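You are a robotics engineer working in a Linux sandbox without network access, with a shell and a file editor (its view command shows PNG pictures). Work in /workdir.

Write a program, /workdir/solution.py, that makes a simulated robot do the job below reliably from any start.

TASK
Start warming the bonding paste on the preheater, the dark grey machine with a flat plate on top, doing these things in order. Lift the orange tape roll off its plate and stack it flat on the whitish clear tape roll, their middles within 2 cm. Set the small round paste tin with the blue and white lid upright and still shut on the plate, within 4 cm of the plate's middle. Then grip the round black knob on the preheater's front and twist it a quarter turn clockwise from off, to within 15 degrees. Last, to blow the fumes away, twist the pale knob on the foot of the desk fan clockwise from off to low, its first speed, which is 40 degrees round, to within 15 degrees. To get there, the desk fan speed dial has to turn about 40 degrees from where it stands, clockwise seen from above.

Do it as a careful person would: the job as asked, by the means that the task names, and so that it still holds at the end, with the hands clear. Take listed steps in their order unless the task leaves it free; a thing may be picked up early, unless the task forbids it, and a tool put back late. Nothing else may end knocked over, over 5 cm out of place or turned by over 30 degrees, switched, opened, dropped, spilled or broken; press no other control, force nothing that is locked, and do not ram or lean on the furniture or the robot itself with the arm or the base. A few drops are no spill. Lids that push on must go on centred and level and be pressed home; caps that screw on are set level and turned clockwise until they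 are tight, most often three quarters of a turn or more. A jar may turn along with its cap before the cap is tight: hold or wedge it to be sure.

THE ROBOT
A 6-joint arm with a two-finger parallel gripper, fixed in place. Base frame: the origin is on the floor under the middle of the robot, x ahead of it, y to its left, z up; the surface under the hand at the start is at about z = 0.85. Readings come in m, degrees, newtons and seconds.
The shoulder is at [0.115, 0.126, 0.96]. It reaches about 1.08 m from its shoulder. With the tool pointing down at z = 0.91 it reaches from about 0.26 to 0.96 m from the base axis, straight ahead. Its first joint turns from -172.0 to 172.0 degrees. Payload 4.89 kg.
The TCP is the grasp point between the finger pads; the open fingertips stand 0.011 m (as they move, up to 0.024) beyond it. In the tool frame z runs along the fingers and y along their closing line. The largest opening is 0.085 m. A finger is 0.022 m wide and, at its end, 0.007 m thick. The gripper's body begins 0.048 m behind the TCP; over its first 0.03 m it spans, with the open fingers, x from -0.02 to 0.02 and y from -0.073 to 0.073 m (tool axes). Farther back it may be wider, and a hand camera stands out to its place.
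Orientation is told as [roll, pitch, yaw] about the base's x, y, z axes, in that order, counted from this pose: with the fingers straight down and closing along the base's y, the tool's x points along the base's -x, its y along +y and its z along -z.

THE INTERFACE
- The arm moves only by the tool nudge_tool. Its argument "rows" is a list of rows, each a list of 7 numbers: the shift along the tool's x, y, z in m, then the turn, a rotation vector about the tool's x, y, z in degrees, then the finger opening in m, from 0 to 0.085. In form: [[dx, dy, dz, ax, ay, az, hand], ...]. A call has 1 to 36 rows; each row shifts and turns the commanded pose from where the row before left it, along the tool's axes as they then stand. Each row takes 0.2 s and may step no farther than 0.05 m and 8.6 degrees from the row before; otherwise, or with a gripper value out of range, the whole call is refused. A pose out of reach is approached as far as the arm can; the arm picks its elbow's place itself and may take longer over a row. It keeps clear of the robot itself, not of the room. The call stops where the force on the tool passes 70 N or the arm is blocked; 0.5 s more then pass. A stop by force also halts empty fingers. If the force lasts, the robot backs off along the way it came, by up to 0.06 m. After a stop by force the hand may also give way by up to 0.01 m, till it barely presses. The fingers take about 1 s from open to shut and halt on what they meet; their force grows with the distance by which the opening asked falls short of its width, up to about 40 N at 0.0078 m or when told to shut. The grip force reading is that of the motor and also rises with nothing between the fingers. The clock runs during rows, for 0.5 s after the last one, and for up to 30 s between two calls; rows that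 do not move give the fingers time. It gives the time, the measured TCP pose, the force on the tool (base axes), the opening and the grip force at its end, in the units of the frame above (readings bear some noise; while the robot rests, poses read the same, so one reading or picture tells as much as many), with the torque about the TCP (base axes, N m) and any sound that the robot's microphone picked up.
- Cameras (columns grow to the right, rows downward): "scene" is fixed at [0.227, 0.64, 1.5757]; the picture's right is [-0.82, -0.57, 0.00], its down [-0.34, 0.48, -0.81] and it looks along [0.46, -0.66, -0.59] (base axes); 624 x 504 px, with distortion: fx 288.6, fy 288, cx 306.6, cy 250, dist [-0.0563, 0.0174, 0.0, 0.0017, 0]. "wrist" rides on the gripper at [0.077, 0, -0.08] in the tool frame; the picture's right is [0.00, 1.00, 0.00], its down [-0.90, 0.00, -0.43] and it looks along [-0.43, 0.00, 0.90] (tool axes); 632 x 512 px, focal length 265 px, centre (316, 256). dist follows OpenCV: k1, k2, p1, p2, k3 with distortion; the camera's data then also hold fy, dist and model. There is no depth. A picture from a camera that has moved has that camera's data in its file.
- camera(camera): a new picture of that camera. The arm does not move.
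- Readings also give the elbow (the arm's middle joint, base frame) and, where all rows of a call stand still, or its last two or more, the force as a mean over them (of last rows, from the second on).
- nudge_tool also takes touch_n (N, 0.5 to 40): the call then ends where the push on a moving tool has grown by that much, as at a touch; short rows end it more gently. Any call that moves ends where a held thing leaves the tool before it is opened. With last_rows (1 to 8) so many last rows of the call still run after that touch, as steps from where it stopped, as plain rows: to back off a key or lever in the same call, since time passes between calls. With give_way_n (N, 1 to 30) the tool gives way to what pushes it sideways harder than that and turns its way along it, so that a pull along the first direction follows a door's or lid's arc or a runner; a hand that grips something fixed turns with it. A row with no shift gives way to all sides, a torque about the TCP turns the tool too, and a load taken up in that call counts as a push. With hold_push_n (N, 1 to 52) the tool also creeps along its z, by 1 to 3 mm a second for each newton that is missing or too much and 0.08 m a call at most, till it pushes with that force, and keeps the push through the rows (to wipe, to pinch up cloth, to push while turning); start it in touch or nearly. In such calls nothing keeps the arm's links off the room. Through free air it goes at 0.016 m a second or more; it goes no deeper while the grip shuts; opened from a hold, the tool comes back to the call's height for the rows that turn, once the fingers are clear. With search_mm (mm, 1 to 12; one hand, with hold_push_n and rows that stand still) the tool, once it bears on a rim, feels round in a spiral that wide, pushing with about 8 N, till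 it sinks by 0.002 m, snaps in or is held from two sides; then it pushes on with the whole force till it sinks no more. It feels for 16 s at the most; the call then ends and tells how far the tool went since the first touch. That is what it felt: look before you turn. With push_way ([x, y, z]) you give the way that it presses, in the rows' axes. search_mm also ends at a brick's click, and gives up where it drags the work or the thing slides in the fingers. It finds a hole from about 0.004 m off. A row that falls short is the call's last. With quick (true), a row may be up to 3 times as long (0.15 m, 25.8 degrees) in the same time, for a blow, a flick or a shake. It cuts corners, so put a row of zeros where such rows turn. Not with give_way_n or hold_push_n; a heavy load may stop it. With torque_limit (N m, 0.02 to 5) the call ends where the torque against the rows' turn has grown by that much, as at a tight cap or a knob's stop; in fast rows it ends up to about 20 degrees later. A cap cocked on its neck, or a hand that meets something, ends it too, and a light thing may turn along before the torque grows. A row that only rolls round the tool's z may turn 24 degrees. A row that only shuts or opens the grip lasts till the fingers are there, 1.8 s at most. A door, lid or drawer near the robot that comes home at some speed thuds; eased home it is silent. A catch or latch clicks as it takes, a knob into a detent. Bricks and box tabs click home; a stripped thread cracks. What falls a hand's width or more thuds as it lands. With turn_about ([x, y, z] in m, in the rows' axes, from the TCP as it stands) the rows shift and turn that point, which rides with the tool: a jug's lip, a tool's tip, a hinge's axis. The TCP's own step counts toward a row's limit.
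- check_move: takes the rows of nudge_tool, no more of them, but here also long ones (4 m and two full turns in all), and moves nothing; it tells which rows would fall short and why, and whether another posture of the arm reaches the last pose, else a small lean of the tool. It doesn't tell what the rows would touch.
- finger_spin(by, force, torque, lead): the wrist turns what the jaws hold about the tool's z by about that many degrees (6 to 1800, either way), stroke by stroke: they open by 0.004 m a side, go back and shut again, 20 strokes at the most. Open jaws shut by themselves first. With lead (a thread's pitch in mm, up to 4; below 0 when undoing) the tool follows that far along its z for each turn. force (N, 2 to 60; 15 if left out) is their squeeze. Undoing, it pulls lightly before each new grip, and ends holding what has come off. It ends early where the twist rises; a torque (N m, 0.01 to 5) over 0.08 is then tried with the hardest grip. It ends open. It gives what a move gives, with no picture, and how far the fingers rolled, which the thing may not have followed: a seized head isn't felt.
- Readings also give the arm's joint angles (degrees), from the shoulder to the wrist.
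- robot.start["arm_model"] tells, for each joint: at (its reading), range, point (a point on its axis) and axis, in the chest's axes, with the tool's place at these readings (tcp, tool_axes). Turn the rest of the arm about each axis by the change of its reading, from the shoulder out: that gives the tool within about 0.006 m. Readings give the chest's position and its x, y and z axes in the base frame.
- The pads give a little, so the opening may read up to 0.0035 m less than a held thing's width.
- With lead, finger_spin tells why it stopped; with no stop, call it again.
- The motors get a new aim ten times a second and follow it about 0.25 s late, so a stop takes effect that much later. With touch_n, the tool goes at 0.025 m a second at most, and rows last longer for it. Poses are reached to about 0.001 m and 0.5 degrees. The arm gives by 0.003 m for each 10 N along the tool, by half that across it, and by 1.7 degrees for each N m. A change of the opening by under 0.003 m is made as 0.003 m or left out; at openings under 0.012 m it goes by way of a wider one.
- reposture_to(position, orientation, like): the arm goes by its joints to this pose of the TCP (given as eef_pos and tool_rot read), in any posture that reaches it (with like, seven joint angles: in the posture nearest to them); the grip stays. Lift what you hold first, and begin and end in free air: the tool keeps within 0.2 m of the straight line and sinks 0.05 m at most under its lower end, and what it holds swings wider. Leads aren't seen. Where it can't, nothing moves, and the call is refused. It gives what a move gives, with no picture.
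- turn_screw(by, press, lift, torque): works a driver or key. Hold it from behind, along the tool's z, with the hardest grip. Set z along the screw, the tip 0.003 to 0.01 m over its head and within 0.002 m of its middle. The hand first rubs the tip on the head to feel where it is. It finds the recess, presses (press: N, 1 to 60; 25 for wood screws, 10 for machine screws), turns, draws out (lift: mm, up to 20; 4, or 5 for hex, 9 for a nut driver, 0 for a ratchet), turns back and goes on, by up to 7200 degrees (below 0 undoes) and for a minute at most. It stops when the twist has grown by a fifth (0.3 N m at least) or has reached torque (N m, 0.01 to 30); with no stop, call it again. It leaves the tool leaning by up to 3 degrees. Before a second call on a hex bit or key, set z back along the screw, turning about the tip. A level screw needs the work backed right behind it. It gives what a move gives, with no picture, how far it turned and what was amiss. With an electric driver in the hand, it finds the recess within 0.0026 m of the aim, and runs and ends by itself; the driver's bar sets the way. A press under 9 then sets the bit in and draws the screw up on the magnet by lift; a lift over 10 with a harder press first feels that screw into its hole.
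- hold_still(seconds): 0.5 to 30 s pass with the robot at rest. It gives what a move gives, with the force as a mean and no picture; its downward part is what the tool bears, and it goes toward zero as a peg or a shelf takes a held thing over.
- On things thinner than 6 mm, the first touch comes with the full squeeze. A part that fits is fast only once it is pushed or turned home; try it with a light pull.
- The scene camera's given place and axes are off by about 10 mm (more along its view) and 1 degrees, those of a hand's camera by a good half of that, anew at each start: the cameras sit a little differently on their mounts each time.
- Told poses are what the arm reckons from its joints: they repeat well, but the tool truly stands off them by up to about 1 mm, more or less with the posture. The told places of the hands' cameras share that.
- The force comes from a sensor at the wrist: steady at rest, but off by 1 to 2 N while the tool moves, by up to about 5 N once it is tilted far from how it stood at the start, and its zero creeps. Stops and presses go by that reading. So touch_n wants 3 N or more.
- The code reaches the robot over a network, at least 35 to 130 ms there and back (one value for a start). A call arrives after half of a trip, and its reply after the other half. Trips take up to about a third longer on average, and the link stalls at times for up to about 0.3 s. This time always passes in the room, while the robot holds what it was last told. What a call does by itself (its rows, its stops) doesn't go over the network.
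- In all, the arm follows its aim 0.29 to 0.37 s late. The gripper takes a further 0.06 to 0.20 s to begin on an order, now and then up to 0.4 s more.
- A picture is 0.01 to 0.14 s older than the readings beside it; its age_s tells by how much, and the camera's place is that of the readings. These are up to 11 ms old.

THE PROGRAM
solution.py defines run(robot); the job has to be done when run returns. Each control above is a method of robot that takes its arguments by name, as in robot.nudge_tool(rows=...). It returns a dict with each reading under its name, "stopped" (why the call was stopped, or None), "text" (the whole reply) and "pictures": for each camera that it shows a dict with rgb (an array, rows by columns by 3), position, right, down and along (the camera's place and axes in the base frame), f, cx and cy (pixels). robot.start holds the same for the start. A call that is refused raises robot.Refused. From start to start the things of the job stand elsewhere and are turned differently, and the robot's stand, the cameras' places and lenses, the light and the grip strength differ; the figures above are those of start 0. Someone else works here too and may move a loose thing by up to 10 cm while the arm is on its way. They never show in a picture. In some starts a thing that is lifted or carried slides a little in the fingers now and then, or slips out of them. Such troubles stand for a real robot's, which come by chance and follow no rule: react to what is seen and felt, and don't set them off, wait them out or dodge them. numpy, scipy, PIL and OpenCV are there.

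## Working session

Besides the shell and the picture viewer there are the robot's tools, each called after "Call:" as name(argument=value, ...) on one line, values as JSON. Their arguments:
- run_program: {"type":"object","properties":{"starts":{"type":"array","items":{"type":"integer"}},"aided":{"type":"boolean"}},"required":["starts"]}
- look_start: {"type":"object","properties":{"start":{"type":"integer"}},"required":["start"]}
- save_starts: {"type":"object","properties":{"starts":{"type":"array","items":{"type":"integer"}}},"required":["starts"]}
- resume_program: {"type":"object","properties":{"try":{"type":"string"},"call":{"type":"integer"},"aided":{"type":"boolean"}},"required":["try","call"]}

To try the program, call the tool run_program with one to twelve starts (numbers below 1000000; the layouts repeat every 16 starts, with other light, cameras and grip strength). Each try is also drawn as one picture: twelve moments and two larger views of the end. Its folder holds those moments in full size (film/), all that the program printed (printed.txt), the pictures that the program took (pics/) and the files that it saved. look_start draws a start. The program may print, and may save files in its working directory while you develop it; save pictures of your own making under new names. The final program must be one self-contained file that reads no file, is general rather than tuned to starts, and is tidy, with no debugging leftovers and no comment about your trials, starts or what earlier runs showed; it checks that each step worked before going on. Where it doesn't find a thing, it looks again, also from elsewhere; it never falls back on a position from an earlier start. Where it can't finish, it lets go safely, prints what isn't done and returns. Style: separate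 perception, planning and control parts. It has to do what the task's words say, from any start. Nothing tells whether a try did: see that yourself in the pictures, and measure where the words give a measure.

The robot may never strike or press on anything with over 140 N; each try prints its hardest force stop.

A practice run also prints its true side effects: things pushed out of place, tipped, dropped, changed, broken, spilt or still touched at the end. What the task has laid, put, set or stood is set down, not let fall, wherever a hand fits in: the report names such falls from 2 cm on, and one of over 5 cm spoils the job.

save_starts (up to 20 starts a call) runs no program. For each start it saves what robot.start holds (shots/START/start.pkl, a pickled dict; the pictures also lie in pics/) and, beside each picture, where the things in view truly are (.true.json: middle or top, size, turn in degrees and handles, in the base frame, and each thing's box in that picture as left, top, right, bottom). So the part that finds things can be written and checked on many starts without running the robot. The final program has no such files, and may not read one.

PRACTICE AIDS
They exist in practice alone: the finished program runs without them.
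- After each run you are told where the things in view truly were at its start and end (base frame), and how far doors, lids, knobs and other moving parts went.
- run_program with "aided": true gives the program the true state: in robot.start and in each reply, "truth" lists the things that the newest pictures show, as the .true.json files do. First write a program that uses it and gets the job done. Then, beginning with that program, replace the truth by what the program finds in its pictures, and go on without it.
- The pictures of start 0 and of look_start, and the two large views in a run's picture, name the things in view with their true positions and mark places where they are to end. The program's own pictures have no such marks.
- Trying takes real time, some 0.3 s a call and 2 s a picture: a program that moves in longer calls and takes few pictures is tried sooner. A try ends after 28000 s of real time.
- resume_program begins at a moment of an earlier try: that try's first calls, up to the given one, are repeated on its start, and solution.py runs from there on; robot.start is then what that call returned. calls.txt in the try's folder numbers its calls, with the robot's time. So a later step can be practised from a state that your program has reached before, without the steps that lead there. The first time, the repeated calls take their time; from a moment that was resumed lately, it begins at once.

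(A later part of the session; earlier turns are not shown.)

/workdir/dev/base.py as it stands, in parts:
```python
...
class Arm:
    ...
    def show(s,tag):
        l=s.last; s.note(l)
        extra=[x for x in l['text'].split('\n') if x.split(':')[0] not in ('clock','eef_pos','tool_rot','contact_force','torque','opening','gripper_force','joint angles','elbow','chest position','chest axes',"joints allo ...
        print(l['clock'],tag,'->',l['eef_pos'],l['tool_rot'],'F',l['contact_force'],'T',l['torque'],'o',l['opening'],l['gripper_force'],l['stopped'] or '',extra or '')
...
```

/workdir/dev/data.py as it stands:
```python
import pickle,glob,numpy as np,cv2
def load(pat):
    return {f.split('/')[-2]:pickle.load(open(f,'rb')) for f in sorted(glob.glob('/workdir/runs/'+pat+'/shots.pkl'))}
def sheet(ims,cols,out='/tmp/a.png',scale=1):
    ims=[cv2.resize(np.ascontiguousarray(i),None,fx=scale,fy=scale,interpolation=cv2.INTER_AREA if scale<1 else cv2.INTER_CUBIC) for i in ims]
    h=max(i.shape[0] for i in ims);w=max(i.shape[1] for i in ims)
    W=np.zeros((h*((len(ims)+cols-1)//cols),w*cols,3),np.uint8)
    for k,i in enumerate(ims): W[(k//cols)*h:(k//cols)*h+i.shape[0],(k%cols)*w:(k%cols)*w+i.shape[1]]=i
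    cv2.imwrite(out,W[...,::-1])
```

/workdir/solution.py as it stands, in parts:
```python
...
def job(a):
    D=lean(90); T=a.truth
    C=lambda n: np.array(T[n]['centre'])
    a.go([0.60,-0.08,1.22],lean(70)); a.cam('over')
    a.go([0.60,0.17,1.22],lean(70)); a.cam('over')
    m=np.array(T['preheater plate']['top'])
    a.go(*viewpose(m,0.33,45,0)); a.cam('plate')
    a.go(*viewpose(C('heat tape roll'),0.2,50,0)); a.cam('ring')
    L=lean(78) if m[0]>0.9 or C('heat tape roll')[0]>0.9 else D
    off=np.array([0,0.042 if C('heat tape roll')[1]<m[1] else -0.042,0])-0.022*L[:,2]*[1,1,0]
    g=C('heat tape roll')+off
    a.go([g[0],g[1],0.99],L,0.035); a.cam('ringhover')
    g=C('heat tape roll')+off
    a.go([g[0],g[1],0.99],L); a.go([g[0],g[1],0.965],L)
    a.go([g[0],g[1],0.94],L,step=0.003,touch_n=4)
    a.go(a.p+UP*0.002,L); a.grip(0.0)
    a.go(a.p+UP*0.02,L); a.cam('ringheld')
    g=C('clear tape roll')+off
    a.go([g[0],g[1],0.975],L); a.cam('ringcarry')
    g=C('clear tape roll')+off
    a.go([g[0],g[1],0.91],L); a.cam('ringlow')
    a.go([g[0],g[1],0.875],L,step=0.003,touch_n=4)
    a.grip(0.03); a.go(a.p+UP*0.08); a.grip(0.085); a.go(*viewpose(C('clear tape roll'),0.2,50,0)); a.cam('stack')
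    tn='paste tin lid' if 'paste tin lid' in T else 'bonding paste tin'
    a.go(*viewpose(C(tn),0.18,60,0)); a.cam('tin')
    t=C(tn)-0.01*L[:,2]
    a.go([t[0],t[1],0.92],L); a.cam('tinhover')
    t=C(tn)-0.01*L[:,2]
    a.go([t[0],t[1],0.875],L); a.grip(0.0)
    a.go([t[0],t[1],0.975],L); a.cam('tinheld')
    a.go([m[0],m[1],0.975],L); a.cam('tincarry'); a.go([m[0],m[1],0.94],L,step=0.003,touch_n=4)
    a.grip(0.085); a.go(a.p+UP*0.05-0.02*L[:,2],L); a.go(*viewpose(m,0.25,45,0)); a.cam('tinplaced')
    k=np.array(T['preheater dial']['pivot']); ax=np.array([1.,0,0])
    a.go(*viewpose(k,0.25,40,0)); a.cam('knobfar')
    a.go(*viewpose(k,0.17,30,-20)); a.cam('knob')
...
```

View /tmp/a.png

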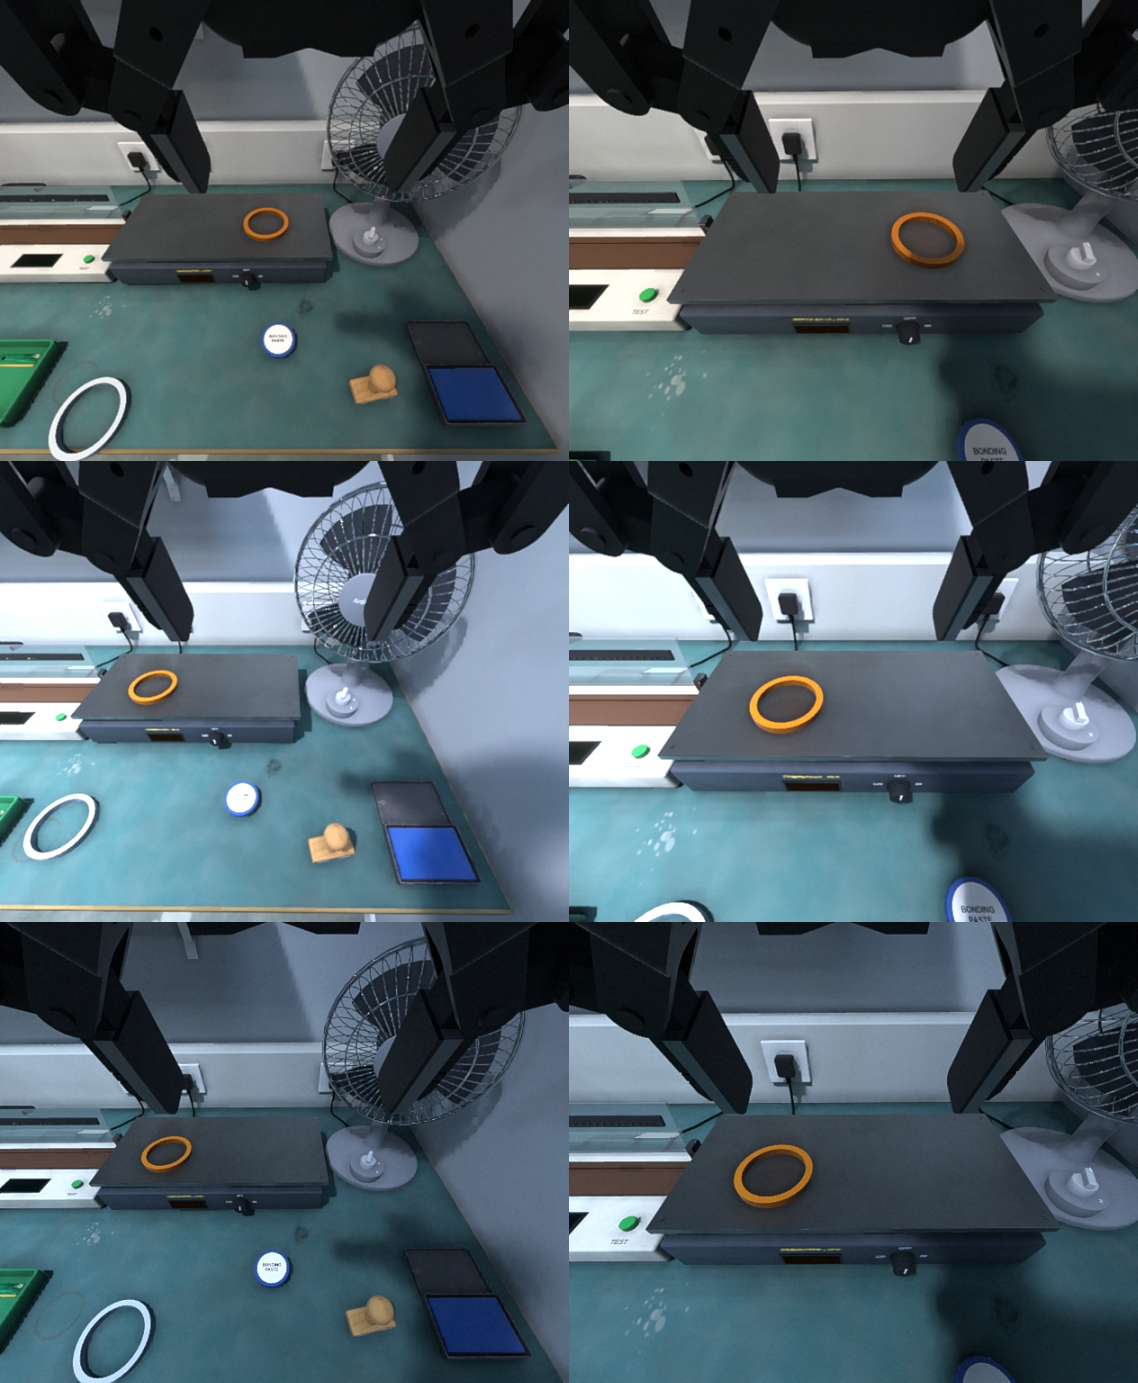

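```bash
cd /workdir/dev; cat > p1_head.py <<'E'
"""Start warming the bonding paste: clear the preheater's plate, set the tin on it, turn on heat and fan.

The file has five parts: dimensions, perception, planning, control and the job itself.
Lengths are in metres and angles in degrees, in the robot's base frame unless said otherwise.
"""
from collections import namedtuple
from functools import lru_cache

import cv2
import numpy as np
from scipy.ndimage import map_coordinates, maximum_filter
from scipy.spatial.transform import Rotation

# ----------------------------------------------------------------------------------------------
# Dimensions and frames
# ----------------------------------------------------------------------------------------------

X, Y, Z = np.eye(3)

BENCH_Z = 0.85
ROLL_RADIUS, ROLL_BORE = 0.046, 0.038
ORANGE_HEIGHT, CLEAR_HEIGHT = 0.010, 0.012
TIN_HEIGHT, LID_RADIUS, LID_HEIGHT, LABEL_RADIUS = 0.019, 0.028, 0.009, 0.0235
PLATE_DEPTH, PLATE_WIDTH, PLATE_HEIGHT = 0.200, 0.430, 0.078
PANEL_SETBACK = 0.111                       # from the preheater's front to the plate's middle
KNOB_RADIUS, KNOB_LENGTH, KNOB_HEIGHT = 0.013, 0.016, 0.034
FOOT_RADIUS, FOOT_HEIGHT = 0.088, 0.012
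BOSS_RADIUS, BOSS_HEIGHT = 0.034, 0.036     # the round step on the fan's foot that bears the dial
DIAL_RADIUS, DIAL_HEIGHT = 0.0155, 0.012
RIB_LENGTH, RIB_WIDTH, RIB_HEIGHT = 0.028, 0.009, 0.010

WIDE_OPEN = 0.085
FINGER_WIDTH, FINGER_THICKNESS, PAD_LENGTH = 0.022, 0.007, 0.0375
CAMERA_PLACE = np.array([0.077, 0.0, -0.08])  # in the tool frame
CAMERA_PITCH = 25.3                           # between the camera's view and the fingers


def turn(axis, degrees):
    return Rotation.from_rotvec(np.radians(degrees) * np.asarray(axis, float)).as_matrix()


def heading(degrees):
    return turn(Z, degrees) @ X


def bearing(vector):
    return np.degrees(np.arctan2(vector[1], vector[0]))


def wrap(degrees, period=360.0):
    return (degrees + period / 2) % period - period / 2


def level_distance(a, b):
    return float(np.linalg.norm((a - b)[:2]))


def finger_reach(opening):
    """How far the fingertips stand beyond the TCP; their links swing forward as they shut."""
    def link(width):
        return np.sqrt(0.0572 ** 2 - (width / 2 - 0.005) ** 2)
    return 0.011 + link(opening) - link(WIDE_OPEN)


class Pose(namedtuple("Pose", "origin axes")):
    """A frame: its origin, and a matrix with its axes as columns."""

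    def place(self, points):
        return self.origin + np.asarray(points) @ self.axes.T

    def local(self, points):
        return (np.asarray(points) - self.origin) @ self.axes

    def carry(self, inner):
        return Pose(self.place(inner.origin), self.axes @ inner.axes)

    def relative(self, other):
        return Pose(self.local(other.origin), self.axes.T @ other.axes)

    def shifted(self, shift):
        return Pose(self.origin + shift, self.axes)

    def stepped(self, step):
        """Shifted by step[:3] along, and turned by step[3:] about, its own axes."""
        return Pose(self.place(step[:3]), self.axes @ turn(step[3:], 1.0))

    def swung(self, pivot, axis, degrees):
        rotation = turn(axis, degrees)
        return Pose(pivot + rotation @ (self.origin - pivot), rotation @ self.axes)

    @property
    def tilt(self):
        return float(np.degrees(np.arccos(np.clip(abs(self.axes[2, 2]), 0, 1))))


def level(origin, yaw=0.0):
    return Pose(np.asarray(origin, float), turn(Z, yaw))


def at_height(point, z):
    return np.array([point[0], point[1], z])


E
cat > p2_core.py <<'E'
# ----------------------------------------------------------------------------------------------
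# Perception: fitting outlines to pictures
# ----------------------------------------------------------------------------------------------

# Tones are sums of log colours, so shadows and colour casts leave their edges much the same.
TONES = {
    "light": [[1 / 3, 1 / 3, 1 / 3]],
    "red": [[1.0, 0.0, 0.0]],
    "orange": [[0.6, 0.0, -0.6]],
    "blue": [[-0.3, -0.7, 1.0]],
    "grey": [[2.0, -2.0, 0.0]],
    "any": [[0.4, 0.4, 0.4], [2.0, -2.0, 0.0], [0.0, -2.0, 2.0]],
}
FAINT_EDGE = 0.03   # change of tone per pixel at which an edge counts half

# Points along an edge. Seen from the camera the tone is higher to the left of the tangents;
# with the tone "any", either side may be the higher.
Edge = namedtuple("Edge", "points tangents tone")
Fit = namedtuple("Fit", "pose support")


class View:
    """A wrist picture with its camera's pose; mount corrects the told pose, in the camera's axes."""

    def __init__(self, picture, mount=None):
        told = Pose(np.asarray(picture["position"], float),
                    np.column_stack([picture["right"], picture["down"], picture["along"]]))
        self.camera = told.carry(mount) if mount else told
        self.focal = np.array([picture["f"], picture.get("fy", picture["f"])])
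        self.centre = np.array([picture["cx"], picture["cy"]])
        rgb = picture["rgb"]
        if np.any(picture.get("dist", 0)):
            matrix = np.vstack([np.column_stack([np.diag(self.focal), self.centre]), Z])
            rgb = cv2.undistort(rgb, matrix, np.asarray(picture["dist"], float))
        self.colour = np.log(cv2.GaussianBlur(rgb.astype(np.float32), (0, 0), 0.7) + 10)
        self.tone = lru_cache(None)(self._tone)
        self.slopes = lru_cache(None)(self._slopes)

    def _tone(self, name):
        return self.colour @ np.float32(TONES[name]).T

    def _slopes(self, name):
        """Softly saturated gradients of a tone; for "any", with their angle doubled."""
        smooth = np.atleast_3d(cv2.GaussianBlur(self.tone(name), (0, 0), 1.0))
        dv, du = np.gradient(smooth, axis=(0, 1))
        power = (du ** 2 + dv ** 2).sum(axis=2) + FAINT_EDGE ** 2
        if name == "any":
            return np.dstack([(du ** 2 - dv ** 2).sum(axis=2), 2 * (du * dv).sum(axis=2)]) / power[..., None]
        return np.dstack([du, dv]) / np.sqrt(power)[..., None]

    def project(self, points):
        seen = self.camera.local(points)
        return self.centre + self.focal * seen[..., :2] / np.maximum(seen[..., 2:], 1e-3)

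    def normals(self, points, tangents):
        """The pixels of edge points, and unit vectors to the edge's left in the picture."""
        pixels = self.project(points)
        ahead = self.project(points + 1e-4 * tangents) - pixels
        ahead /= np.linalg.norm(ahead, axis=-1, keepdims=True) + 1e-12
        return pixels, ahead[..., ::-1] * [1, -1]

    def shows(self, pixels, margin=3):
        size = np.array(self.colour.shape[1::-1])
        return np.all((pixels >= margin) & (pixels < size - margin), axis=-1)

    def colours(self, points):
        return sample(self.colour, self.project(points))


def sample(image, pixels):
    where = [pixels[..., 1], pixels[..., 0]]
    return np.stack([map_coordinates(image[..., k], where, order=1) for k in range(image.shape[2])], -1)


def arc(radius, z, tone, inside=True, first=0.0, last=360.0, count=48):
    """Part of a circle about the z axis; the tone is higher inside it, or else outside."""
    angles = np.radians(first + (last - first) * (np.arange(count) + 0.5) / count)
    cos, sin, zero = np.cos(angles), np.sin(angles), np.zeros(count)
    tangents = np.column_stack([-sin, cos, zero]) * (1 if inside else -1)
    return Edge(np.column_stack([radius * cos, radius * sin, zero + z]), tangents, tone)


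def line(start, end, tone, count=10):
    start, end = np.asarray(start, float), np.asarray(end, float)
    shares = np.linspace(0.12, 0.88, count)[:, None]
    tangent = (end - start) / np.linalg.norm(end - start)
    return Edge(start + shares * (end - start), np.tile(tangent, (count, 1)), tone)


def rectangle(low, high, z, tone, counts):
    """A rectangle in a plane of constant z; the tone is higher inside it."""
    corners = [(low[0], low[1], z), (high[0], low[1], z), (high[0], high[1], z), (low[0], high[1], z)]
    return [line(corners[k], corners[(k + 1) % 4], tone, counts[k % 2]) for k in range(4)]


def facing(eye, radius):
    """The range of bearings in which a cylinder about the z axis turns its wall to the eye."""
    half = np.degrees(np.arccos(min(1.0, radius / max(np.hypot(eye[0], eye[1]), 1e-6))))
    return bearing(eye) - half, bearing(eye) + half


def grid(xs, ys, zs=(0.0,)):
    return np.stack(np.meshgrid(xs, ys, zs, indexing="ij"), axis=-1)


def span(half, step):
    count = int(round(half / step))
    return np.arange(-count, count + 1) * step


def scan(views, outline, pose, shifts, turns=(0.0,), count=1):
    """The poses at which an outline fits best, over a grid of shifts and turns about its z axis."""
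    shape, flat = shifts.shape[:-1], shifts.reshape(-1, 3) @ pose.axes.T
    scores = np.zeros((len(turns), len(flat)))
    for view in views:
        for k, degrees in enumerate(turns):
            turned = pose.stepped([0, 0, 0, 0, 0, degrees])
            for edge in outline(turned.local(view.camera.origin)):
                pixels, normals = view.normals(turned.place(edge.points)[:, None] + flat,
                                               (edge.tangents @ turned.axes.T)[:, None])
                if edge.tone == "any":
                    u, v = normals[..., 0], normals[..., 1]
                    normals = np.stack([u * u - v * v, 2 * u * v], -1)
                scores[k] += (sample(view.slopes(edge.tone), pixels) * normals).sum(axis=(0, 2))
    volume = scores.reshape(len(turns), *shape)
    peaks = np.flatnonzero(volume == maximum_filter(volume, size=5))
    best = peaks[np.argsort(-scores.flat[peaks])[:count]]
    return [pose.stepped([0, 0, 0, 0, 0, turns[k]]).shifted(flat[i]) for k, i in zip(*np.divmod(best, len(flat)))]


def match_edge(view, edge, pose, reach):
    """Search across an edge: the pixels where it lies, its normals, and a weight for each point."""
    pixels, normals = view.normals(pose.place(edge.points), edge.tangents @ pose.axes.T)
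    steps = span(reach + 1.0, 0.5)
    profiles = sample(view.tone(edge.tone), pixels[:, None] + steps[:, None] * normals[:, None])
    slopes = profiles[:, 2:] - profiles[:, :-2]
    slopes = np.linalg.norm(slopes, axis=2) if edge.tone == "any" else slopes[..., 0]
    offsets = steps[2:-2]
    before, middle, after = slopes[:, :-2], slopes[:, 1:-1], slopes[:, 2:]
    strength = np.where((middle >= before) & (middle > after), np.maximum(middle, 0), 0)
    best = np.arange(len(pixels)), np.argmax(strength * (1 - 0.6 * (offsets / reach) ** 2), axis=1)
    bend = np.minimum(before[best] - 2 * middle[best] + after[best], -1e-9)
    offset = offsets[best[1]] + np.clip(0.25 * (before[best] - after[best]) / bend, -0.25, 0.25)
    weight = strength[best] ** 2 / (strength[best] ** 2 + FAINT_EDGE ** 2) * view.shows(pixels)
    return pixels + offset[:, None] * normals, normals, weight


def refine(views, outline, start, spread, reaches=(5, 4, 3, 2, 2)):
    """Fit an outline's pose by robust least squares.

    spread tells how far each of the six values of Pose.stepped is expected to be off. The support
    is the share of the outline that lies on edges of the pictures.
    """
    spread = np.asarray(spread, float)
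    free = np.flatnonzero(spread)
    values = np.zeros(len(free))

    def pose_of(values):
        step = np.zeros(6)
        step[free] = values * spread[free]
        return start.stepped(step)

    def misses(values):
        pose = pose_of(values)
        return np.concatenate([((view.project(pose.place(edge.points)) - pixels) * normals).sum(axis=1)
                               for view, edge, pixels, normals, _ in matches])

    for reach in reaches:
        pose = pose_of(values)
        matches = [(view, edge, *match_edge(view, edge, pose, reach))
                   for view in views for edge in outline(pose.local(view.camera.origin))]
        strength = np.concatenate([match[-1] for match in matches])
        miss = misses(values)
        slope = np.column_stack([(misses(values + 1e-3 * unit) - miss) / 1e-3 for unit in np.eye(len(free))])
        change = np.zeros(len(free))
        for _ in range(4):
            weight = strength / (1 + ((miss + slope @ change) / (0.5 * reach)) ** 2) ** 2
            change = -np.linalg.solve(slope.T @ (weight[:, None] * slope) + np.eye(len(free)),
                                      slope.T @ (weight * miss) + values)
        values = values + change
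    return Fit(pose_of(values), float(np.mean(strength * (np.abs(misses(values)) < 1.2))))


def best_fit(fits, least):
    """The pose of the best supported fit, or None if it has too little support."""
    best = max(fits, key=lambda fit: fit.support, default=None)
    return best.pose if best and best.support >= least else None


E
cat > lib.py <<'E'
import glob
src=''.join(open(f).read() for f in sorted(glob.glob('/workdir/dev/p[0-9]_*.py')))
exec(compile(src,'joined','exec'))
from data import *
def draw(view,pic,outline,pose,crop=None,scale=3,gamma=0.7):
    im=(255*(pic['rgb']/255.)**gamma).astype(np.uint8)
    P=np.vstack([view.project(pose.place(e.points)) for e in outline(pose.local(view.camera.origin))])
    c=((P.min(0)+P.max(0))/2).astype(int); hw,hh=crop or (60,60)
    im=cv2.copyMakeBorder(im,400,400,400,400,cv2.BORDER_CONSTANT)
    c=np.clip(c,-50,700)
    sub=cv2.resize(im[c[1]-hh+400:c[1]+hh+400,c[0]-hw+400:c[0]+hw+400],None,fx=scale,fy=scale,interpolation=cv2.INTER_CUBIC)
    for p in P:
        q=(p-(c-[hw,hh])+.5)*scale-.5
        cv2.circle(sub,(int(round(q[0])),int(round(q[1]))),1,(255,0,0),-1)
    return sub[::-1,::-1]
def tool_of(s): return Pose(np.array(s['read']['eef_pos']),Rotation.from_euler('xyz',s['read']['tool_rot'],degrees=True).as_matrix()@np.diag([-1.,1,-1]))
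E
cat > t_ba.py <<'E'
# reference camera mounts from the true places of the rolls and the tin
from lib import *
from scipy.optimize import least_squares
import sys
def ring(eye,h,tone):
    a,b=facing(eye,ROLL_RADIUS)
    return [arc(ROLL_RADIUS,0,tone,True,b,a+360,30),arc(ROLL_RADIUS,-h,tone,True,a+5,b-5,24),arc(ROLL_BORE,0,tone,False,a,b,24),arc(ROLL_BORE,-h,tone,False,b+35,a+325,16)]
def clear(eye): return [arc(ROLL_RADIUS,0,'red'),arc(ROLL_BORE,0,'red',False)]
def tin(eye): return [arc(LABEL_RADIUS,0,'red')]
D=load('004_*'); out={}
for k,S in D.items():
    items=[]
    for s in S:
        T=s['truth']; tag=s['tag']
        if tag in('over','plate','ring','ringhover'):
            items.append((s,lambda e:ring(e,.01,'orange'),'o',np.array(T['heat tape roll']['centre'])+[0,0,.005]))
        if tag in('over',) : items.append((s,clear,'c',np.array(T['clear tape roll']['centre'])+[0,0,.006]))
        if tag in('over','tin','tinhover','stack'): items.append((s,tin,'t',at_height((T.get('paste tin lid') or T['bonding paste tin'])['centre'],.869)))
        if tag in('stack','tin','knobfar','end') and '13' not in k: items.append((s,lambda e:ring(e,.01,'orange'),'s',at_height([x for x in S if x['tag']=='end'][0]['truth']['heat tape roll']['centre'],.872)))
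    x=np.zeros(6+12); idx={'o':0,'c':1,'t':2,'s':3}
    I=level([0,0,0])
    for it in range(3):
        obs=[]
        for s,ol,n,c in items:
            v=View(s['pic'],I.stepped(x[:6])); p=level(c+x[6+3*idx[n]:9+3*idx[n]])
            if not v.shows(v.project(c),25): continue
            p=scan([v],ol,p,grid(span(.02,.002),span(.02,.002),span(.015,.005)))[0] if it==0 else p
            f=refine([v],ol,p,[.01,.01,.01,0,0,0])
            if f.support<.5: continue
            for e in ol(f.pose.local(v.camera.origin)):
                obs.append((View(s['pic']).camera,v,e,n,c,*match_edge(v,e,f.pose,2)))
        def res(x):
            m=I.stepped(x[:6]); r=[]
            for told,v,e,n,c,px,nr,w in obs:
                v.camera=told.carry(m)
                r.append(((v.project(e.points+c+x[6+3*idx[n]:9+3*idx[n]])-px)*nr).sum(1)*w)
            return np.concatenate(r+[x[6:]/.0002])
        R=least_squares(res,x,loss='soft_l1',x_scale=[.001]*3+[.1]*3+[.001]*12); x=R.x
    print(k,np.round(x[:3]*1e3,1),np.round(x[3:6],2),np.round(x[6:]*1e3,1),len(obs),np.round(np.median(abs(R.fun)),2))
    out[k]=x[:6]
pickle.dump(out,open('mounts.pkl','wb'))
E
time python3 t_ba.py
```

```text
004_start1 [-2.5 -2.1 -9.5] [-0.03  0.27 -0.31] [ 0.6  0.6  0.3 -1.5 -0.4 -0.1 -0.3 -0.1  0.2 -0.   0.1 -0.1] 45 0.44
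004_start11 [ 5.8  5.6 -0.5] [0.47 0.54 0.36] [ 0.1 -0.3 -0.1 -1.3 -0.2  0.  -0.6  0.1  0.1  0.2  0.5 -0. ] 37 0.38
004_start13 [-0.7 -1.2 -7. ] [ 0.53  0.53 -0.61] [ 1.2  0.4  0.1 -1.7 -0.3 -0.3 -0.  -0.   0.1  0.   0.   0. ] 28 0.33
004_start2 [-3.7 -3.  -2.4] [-0.26  0.41 -0.04] [ 0.4  0.5  0.3 -1.6 -0.7 -0.3 -0.6 -0.   0.3  0.2  0.  -0.1] 36 0.47
004_start3 [-0.3  1.  -0.4] [-0.01 -0.02 -0.35] [ 0.1 -0.1 -0.2 -1.5 -0.5 -0.2 -0.7  0.1  0.6  0.3  0.6  0.1] 41 0.54
004_start5 [-2.1  6.8 13.9] [0.09 0.32 0.15] [ 0.7  0.4 -0.  -1.  -0.4  0.  -0.1 -0.1  0.  -0.1  0.1 -0.1] 37 0.37
004_start6 [ 2.2 -4.9 -2.8] [-0.41 -0.16  0.29] [-0.1  0.1  0.1 -1.1 -0.1 -0.1  0.1 -0.4 -0.2  0.2  0.4  0.2] 45 0.32
004_start7 [ 1.5 -4.8  1.9] [ 0.54 -0.06  0.23] [ 0.3  0.   0.1 -1.1 -0.6 -0.7 -0.   0.  -0.   0.   0.2 -0.1] 36 0.4
real	0m15.142s
user	0m17.053s
sys	0m1.753s
```

```bash
cd /workdir/dev; cat > t_pad.py <<'E'
from lib import *
D=load('004_*'); M=pickle.load(open('mounts.pkl','rb')); I=level([0,0,0])
ims=[]
for k in ['004_start1','004_start5','004_start11']:
    S=[s for s in D[k] if s['tag'] in('over','plate','end')]
    im=np.mean([s['pic']['rgb'] for s in S],axis=0); s=S[0]
    v=View(s['pic'],I.stepped(M[k])); T=tool_of(s)
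    print(s['read']['opening'],np.round(T.relative(View(s['pic']).camera).origin,4), np.round(T.relative(View(s['pic']).camera).axes[:,2],4))
    im=(255*(im/255.)**0.5).astype(np.uint8); sc=3
    im=cv2.resize(im[295:512,316:316+210],None,fx=sc,fy=sc,interpolation=cv2.INTER_CUBIC)
    for x in (-.011,.011):
        for y in (.0426,.0496):
            for z in (.011,-.0265):
                u=(v.project(T.place([x,y,z]))-[316,295]+.5)*sc-.5
                cv2.circle(im,(int(u[0]),int(u[1])),2,(255,0,0),-1)
    ims.append(im)
sheet(ims[:2],2)
E
python3 t_pad.py
```

```text
0.0852 [ 0.077   0.0006 -0.0803] [-4.309e-01  6.000e-04  9.023e-01]
0.0852 [ 0.0774  0.0002 -0.0807] [-4.309e-01 -5.000e-04  9.025e-01]
0.0851 [ 0.077   0.0006 -0.0801] [-4.291e-01 -5.000e-04  9.032e-01]
```

View /tmp/a.png

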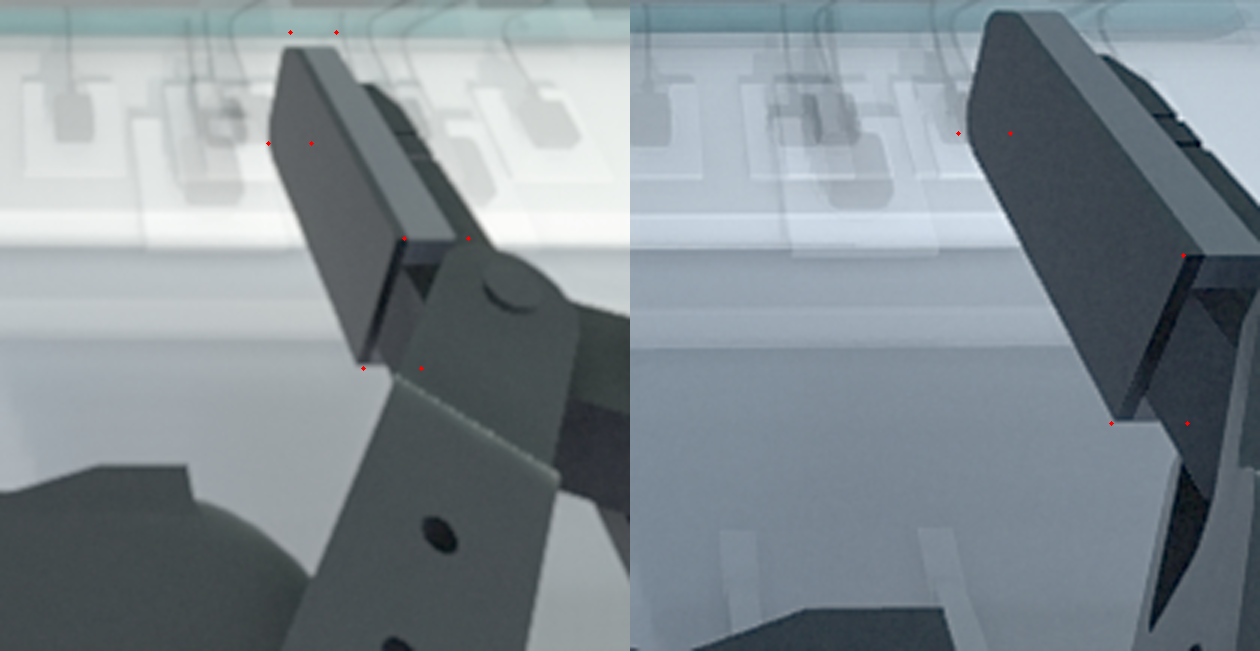

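```bash
cd /workdir/dev; cat > t_pad2.py <<'E'
from lib import *
from scipy.optimize import least_squares
D=load('004_*'); M=pickle.load(open('mounts.pkl','rb')); I=level([0,0,0])
rel=[tool_of(s).relative(View(s['pic']).camera) for S in D.values() for s in S[::3]]
print(np.mean([r.origin for r in rel],0),np.std([r.origin for r in rel],0),np.degrees(np.arcsin(np.mean([r.axes[0,2] for r in rel]))),np.std([r.axes[0,2] for r in rel]))
NOM=Pose(CAMERA_PLACE,turn(Y,-25.4)@np.column_stack([Y,-X,Z]))
V={}
for k in D:
    S=[s for s in D[k] if s['tag'] in('over','plate')]
    p=dict(S[0]['pic']); p['rgb']=np.mean([s['pic']['rgb'] for s in S],axis=0)
    V[k]=View(p); V[k].camera=NOM.carry(I.stepped(M[k]))
def tri(obs):
    A=np.zeros((3,3));b=np.zeros(3)
    for v,u in obs:
        d=v.camera.axes@np.r_[(np.array(u)-v.centre)/v.focal,1];d/=np.linalg.norm(d);Q=np.eye(3)-np.outer(d,d);A+=Q;b+=Q@v.camera.origin
    return np.linalg.solve(A,b)
f=lambda x,y:((x+.5)/3-.5+316,(y+.5)/3-.5+295)
a,b=V['004_start1'],V['004_start5']
print('palm',tri([(a,f(187,466)),(b,f(943-630,608))]),tri([(a,f(100,465)),(b,f(806-630,609))]))
print('link',tri([(a,f(394,376)),(b,f(1250-630,322))]))
L={'far':((-.011,.043,-.026),(-.011,.043,.008)),'tip':((-.008,.043,.011),(.008,.043,.011)),'end':((.011,.0435,.009),(.011,.049,.009)),
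 'back':((.011,.0485,-.0265),(.011,.0435,-.0265)),'inner':((.011,.0435,.008),(.011,.0435,-.026)),'outer':((.011,.0492,-.022),(.011,.0492,0.0)),
 'palm':(tri([(a,f(100,465)),(b,f(806-630,609))]),tri([(a,f(187,466)),(b,f(943-630,608))]))}
for n,(A,B) in L.items():
  for sgn in (1,-1):
    A,B=np.array(A),np.array(B); x=np.zeros(3)
    for reach in (4,2,2):
        obs=[]
        for k,v in V.items():
            for s in (1,-1):
                e=line((A+x)*[1,s,1],(B+x)*[1,s,1],'light'); e=e._replace(tangents=e.tangents*s*sgn)
                obs.append((v,s,line(A*[1,s,1],B*[1,s,1],'light').points,*match_edge(v,e,I,reach)))
        res=lambda x: np.concatenate([((v.project(P+x*[1,s,1])-px)*nr).sum(1)*w for v,s,P,px,nr,w in obs]+[x/.001])
        R=least_squares(res,x,loss='soft_l1',x_scale=1e-3); x=R.x
    print(n,sgn,np.round(A+x,4),np.round(B+x,4),'w',np.round(np.mean([o[-1] for o in obs]),2),np.round(R.fun[:-3].reshape(16,-1).mean(1),1))
E
python3 t_pad2.py
```

```text
[ 7.66608206e-02  9.53876540e-05 -8.02327723e-02] [0.00048212 0.00057657 0.00022528] -25.500722663706412 0.0007116756991533586
palm [ 0.0143936   0.01328845 -0.05006665] [ 0.01261458  0.00663949 -0.04919388]
link [ 0.03579354  0.02175063 -0.05334726]
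far 1 [-0.0166  0.0463 -0.026 ] [-0.0166  0.0463  0.008 ] w 0.76 [-0.1  0.9 -0.5  0.6  1.7  0.   1.5 -0.2 -1.   0.4 -0.7 -0.6  0.5 -1.7
  0.1 -0.1]
far -1 [-0.0098  0.0425 -0.026 ] [-0.0098  0.0425  0.008 ] w 0.19 [ 0.   0.2  0.2  0.   0.1 -0.1  0.4  0.7  0.   0.  -0.4 -0.1  0.2 -0.8
 -0.2 -0.3]
tip 1 [-0.008   0.0449  0.0155] [0.008  0.0449 0.0155] w 0.7 [ 0.2 -0.3  0.2 -0.1  1.2  0.1  0.5 -0.3 -0.3  0.8 -0.2 -0.2  0.4  0.
 -0.3 -1.6]
tip -1 [-0.008   0.0427  0.0107] [0.008  0.0427 0.0107] w 0.1 [ 0.   0.1  0.1 -0.   0.1 -0.   0.   0.   0.   0.  -0.5 -0.   0.3  0.2
  0.  -0. ]
end 1 [0.0057 0.0435 0.016 ] [0.0057 0.049  0.016 ] w 0.88 [ 0.9  0.9 -0.1 -0.4  0.3 -0.1 -1.  -1.1  0.7  0.5  0.3  0.3 -0.7 -1.
  0.1 -0.1]
end -1 [0.0092 0.0435 0.0137] [0.0092 0.049  0.0137] w 0.44 [-0.7 -0.  -0.2  0.2 -0.  -0.   0.   0.   0.   0.  -0.6  0.1  1.1  1.
 -0.1 -0.4]
back 1 [ 0.0098  0.0485 -0.0258] [ 0.0098  0.0435 -0.0258] w 0.21 [-0.3 -0.2 -0.1  0.  -0.1 -0.   0.   0.  -0.1 -0.1 -0.   0.3 -0.   0.1
  0.2  0.3]
back -1 [ 0.0097  0.0485 -0.0247] [ 0.0097  0.0435 -0.0247] w 0.76 [ 0.5  0.3  0.  -0.9  0.2 -0.   0.1  0.1  0.7  0.2  0.4 -0.4  0.4  0.1
 -0.2 -0.9]
inner 1 [0.0089 0.0459 0.008 ] [ 0.0089  0.0459 -0.026 ] w 0.6 [-0.   0.  -0.5 -0.6  0.   0.7 -0.6 -1.1  0.9 -0.7  0.5 -0.1  0.   0.4
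  0.   1.1]
inner -1 [0.0066 0.0464 0.008 ] [ 0.0066  0.0464 -0.026 ] w 0.68 [ 0.   1.5 -0.7  0.4  1.3  0.   1.3 -0.4 -1.3  0.  -0.1 -0.5  0.6 -1.5
 -0.  -0.4]
outer 1 [ 0.0063  0.0538 -0.022 ] [ 0.0063  0.0538 -0.    ] w 0.77 [-0.1  1.3 -0.3  1.   1.4  0.   0.6 -0.  -1.2  0.4 -0.2 -0.2  0.8 -1.7
 -0.  -2.3]
outer -1 [ 0.0128  0.0495 -0.022 ] [ 0.0128  0.0495 -0.    ] w 0.35 [-0.5  0.  -0.2 -0.   0.   0.2  0.   0.  -0.1 -0.1 -0.2  0.5  0.4  0.1
  0.1  0.7]
palm 1 [ 0.0075  0.0071 -0.0468] [ 0.0093  0.0137 -0.0477] w 0.77 [ 0.1  0.3 -0.4 -0.5  0.5 -0.1 -0.1 -0.2  0.7  0.7 -0.8 -0.8  0.1  0.3
  0.5  0.4]
palm -1 [ 0.0146  0.0063 -0.05  ] [ 0.0164  0.0129 -0.0509] w 0.18 [ 0.   0.2 -0.   0.  -0.   0.2 -0.2 -0.2  0.1  0.2  0.2  0.   0.1  0.
 -0.2 -0.3]
```

```bash
cd /workdir/dev; cat > t_pad3.py <<'E'
from lib import *
D=load('004_*')
for k,S in D.items():
    rel=[tool_of(s).relative(View(s['pic']).camera) for s in S]
    o=np.array([r.origin for r in rel])*1e3
    print(k,np.round(o.mean(0),2),np.round(o.std(0),2),np.round(np.degrees(np.arcsin(np.mean([r.axes[0,2] for r in rel]))),2))
print(np.round(o.T,1))
E
python3 t_pad3.py
```

```text
004_start1 [ 77.02   0.72 -80.41] [0.24 0.17 0.21] -25.55
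004_start11 [ 77.06   0.61 -80.28] [0.23 0.18 0.15] -25.43
004_start13 [ 76.7   -0.46 -80.11] [0.13 0.16 0.2 ] -25.53
004_start2 [ 76.08  -0.13 -80.05] [0.16 0.17 0.27] -25.51
004_start3 [ 76.82   0.67 -80.18] [0.25 0.2  0.14] -25.5
004_start5 [ 77.34   0.37 -80.47] [0.22 0.18 0.21] -25.53
004_start6 [ 76.29  -0.69 -80.17] [0.15 0.16 0.19] -25.47
004_start7 [ 76.1   -0.44 -80.13] [0.15 0.25 0.22] -25.48
[[ 75.9  76.2  76.1  76.2  76.2  76.1  76.2  76.3  76.2  76.2  76.   76.1
   76.1  76.   76.   75.9  75.9  76.2  76.2  76.1  76.5  76.2  75.8  75.8
   75.9]
 [ -0.4  -0.2  -0.2  -0.3  -0.7  -0.4  -0.4  -0.6  -0.6  -0.8  -0.5  -0.4
   -0.3  -0.9  -0.3  -0.1  -1.1  -0.2  -0.3  -0.1  -0.5  -0.6  -0.2  -0.5
   -0.5]
 [-80.  -80.1 -80.3 -80.4 -80.4 -80.2 -80.1 -80.3 -80.4 -80.3 -80.5 -80.3
  -80.5 -80.1 -80.3 -79.9 -80.1 -79.8 -79.8 -79.9 -80.1 -79.8 -79.8 -79.9
  -80.2]]
```

```bash
cd /workdir/dev; sed -i 's/^CAMERA_PITCH = 25.3 /CAMERA_PITCH = 25.5 /' p1_head.py; cat > t_pad4.py <<'E'
from lib import *
D=load('004_*'); M=pickle.load(open('mounts.pkl','rb')); I=level([0,0,0])
NOM=Pose(CAMERA_PLACE,turn(Y,-CAMERA_PITCH)@np.column_stack([Y,-X,Z]))
V={}
for k in D:
    S=[s for s in D[k] if s['tag'] in('over','plate')]
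    p=dict(S[0]['pic']); p['rgb']=np.mean([s['pic']['rgb'] for s in S],axis=0)
    V[k]=View(p); V[k].camera=I
L={'far':((-.011,.043,-.026),(-.011,.043,.008),1),'tip':((-.008,.043,.011),(.008,.043,.011),2),'end':((.011,.0435,.009),(.011,.049,.009),2),
 'back':((.011,.0435,-.0265),(.011,.0485,-.0265),2),'outer':((.011,.0492,0.0),(.011,.0492,-.022),1),
 'palm':((.011,.0072,-.0485),(.011,.0142,-.0485),0), 'vee':((.011,0,-.051),(.011,.0072,-.0485),2)}
L={n:[np.array(a),np.array(b),ax] for n,(a,b,ax) in L.items()}
L['outer'][:2]=L['outer'][1::-1]
def edges(n):
    A,B,_=L[n]
    return [line(NOM.local(A),NOM.local(B),'light'),line(NOM.local(B*[1,-1,1]),NOM.local(A*[1,-1,1]),'light')]
ol=lambda eye:[e for n in L for e in edges(n)]
P={k:I.stepped(M[k]).relative(I) for k in D}
for it in range(6):
    for n,(A,B,ax) in L.items():
        d=[]
        for k,v in V.items():
            for j,e in enumerate(edges(n)):
                px,nr,w=match_edge(v,e,P[k],4 if it<2 else 2)
                u=np.eye(3)[ax]*[1,1-2*j,1]*1e-4@NOM.axes
                J=((v.project(P[k].place(e.points+u))-v.project(P[k].place(e.points)))*nr).sum(1)/1e-4
                d.append(np.median(((px-v.project(P[k].place(e.points)))*nr).sum(1)/J))
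        L[n][0]=A+np.eye(3)[ax]*np.median(d); L[n][1]=B+np.eye(3)[ax]*np.median(d)
        if it==5: print(n,np.round(L[n][0],4),np.round(L[n][1],4),np.round(np.array(d)*1e3,1))
    if it>=2:
      for k,v in V.items():
        p=scan([v],ol,I,grid(span(.02,.001),span(.02,.001),span(.024,.002)))[0] if it==2 else I.shifted(P[k].origin)
        f=refine([v],ol,p,[.01]*3+[.5]*3); P[k]=f.pose
        if it==5:
            m=f.pose.relative(I); ref=I.stepped(M[k])
            print(k,round(f.support,2),np.round(m.origin*1e3-M[k][:3]*1e3,1),np.round(np.degrees(Rotation.from_matrix(m.axes).as_rotvec()),2),np.round(M[k][3:],2),'err@.15',np.round((m.place([0,0,.15])-ref.place([0,0,.15]))*1e3,1),'@.4',np.round((m.place([0,0,.4])-ref.place([0,0,.4]))*1e3,1))
E
time python3 t_pad4.py
```

```text
far [-0.011   0.0433 -0.026 ] [-0.011   0.0433  0.008 ] [ 0.1 -0.   0.  -0.   0.  -0.  -0.  -0.   0.1  0.  -0.  -0.  -0.2 -0.
 -0.1 -0.1]
tip [-0.008   0.043   0.0109] [0.008  0.043  0.0109] [ 0.  -0.1  0.1  0.1  0.1 -0.1  0.1 -0.1  0.1  0.   0.3  0.2 -0.6 -0.1
  0.1 -0. ]
end [0.011  0.0435 0.0081] [0.011  0.049  0.0081] [ 0.1  0.1  0.1 -0.3 -0.2  0.3  0.   0.3  0.1  0.   0.  -0.2  0.2 -1.1
  0.2 -0. ]
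back [ 0.011   0.0435 -0.0261] [ 0.011   0.0485 -0.0261] [-0.   0.   0.   0.   0.  -0.  -0.  -0.  -0.1 -0.  -0.   0.1  0.  -0.1
 -0.1  0. ]
outer [ 0.011  0.05  -0.022] [0.011 0.05  0.   ] [-0.1 -0.  -0.   0.1 -0.   0.  -0.  -0.  -0.   0.   0.   0.  -0.  -0.
  0.   0. ]
palm [ 0.0103  0.0072 -0.0485] [ 0.0103  0.0142 -0.0485] [-0.1 -0.   0.  -0.  -0.1  0.   0.  -0.1  0.  -0.   0.  -0.  -0.5  0.1
 -0.  -0. ]
vee [ 0.011   0.     -0.0513] [ 0.011   0.0072 -0.0488] [-0.  -0.  -0.1  0.   0.   0.   0.   0.  -0.   0.1 -0.1 -0.1 -0.   0.1
 -0.3 -0.3]
004_start1 0.99 [ 2.  -0.4 -0.5] [-0.09  0.1  -0.18] [-0.03  0.27 -0.31] err@.15 [ 1.6 -0.3 -0.5] @.4 [ 0.9  0.  -0.5]
004_start11 0.97 [-0.1 -0.1 -0.1] [0.39 0.42 0.25] [0.47 0.54 0.36] err@.15 [-0.4  0.1 -0.1] @.4 [-0.9  0.4 -0.1]
004_start13 0.99 [-0.8 -0.7 -0.2] [ 0.18  0.37 -0.65] [ 0.53  0.53 -0.61] err@.15 [-1.2  0.3 -0.2] @.4 [-1.8  1.8 -0.2]
004_start2 0.97 [0.  0.9 0.3] [-0.34  0.38  0.04] [-0.26  0.41 -0.04] err@.15 [-0.   1.1  0.3] @.4 [-0.1  1.5  0.3]
004_start3 0.97 [ 0.1 -0.1 -0.1] [-0.03  0.   -0.46] [-0.01 -0.02 -0.35] err@.15 [ 0.2 -0.  -0.1] @.4 [ 0.3  0.  -0.1]
004_start5 0.92 [ 0.4 -0.7 -1. ] [-0.16  0.17  0.13] [0.09 0.32 0.15] err@.15 [-0.  -0.1 -1. ] @.4 [-0.7  1.  -1. ]
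004_start6 0.58 [0.1 0.6 0.4] [-0.16  0.16  1.52] [-0.41 -0.16  0.29] err@.15 [ 1.  -0.1  0.4] @.4 [ 2.4 -1.2  0.4]
004_start7 0.86 [-1.  -0.4  0.5] [-0.11 -0.11  0.2 ] [ 0.54 -0.06  0.23] err@.15 [-1.1  1.3  0.5] @.4 [-1.4  4.1  0.5]
real	0m11.490s
user	0m10.705s
sys	0m0.976s
```

```bash
cd /workdir/dev; cat >> t_pad4.py <<'E'
ims=[]
for k in ['004_start6','004_start7']:
    S=[s for s in D[k] if s['tag'] in('over','plate')]
    print([s['read']['opening'] for s in S])
    ims.append(draw(V[k],dict(rgb=np.mean([s['pic']['rgb'] for s in S],axis=0)),ol,P[k],(210,105),3,.55))
sheet(ims,1)
E
python3 t_pad4.py | tail -2
```

```text
[0.0851, 0.0851, 0.0851]
[0.0851, 0.0851, 0.0851]
```

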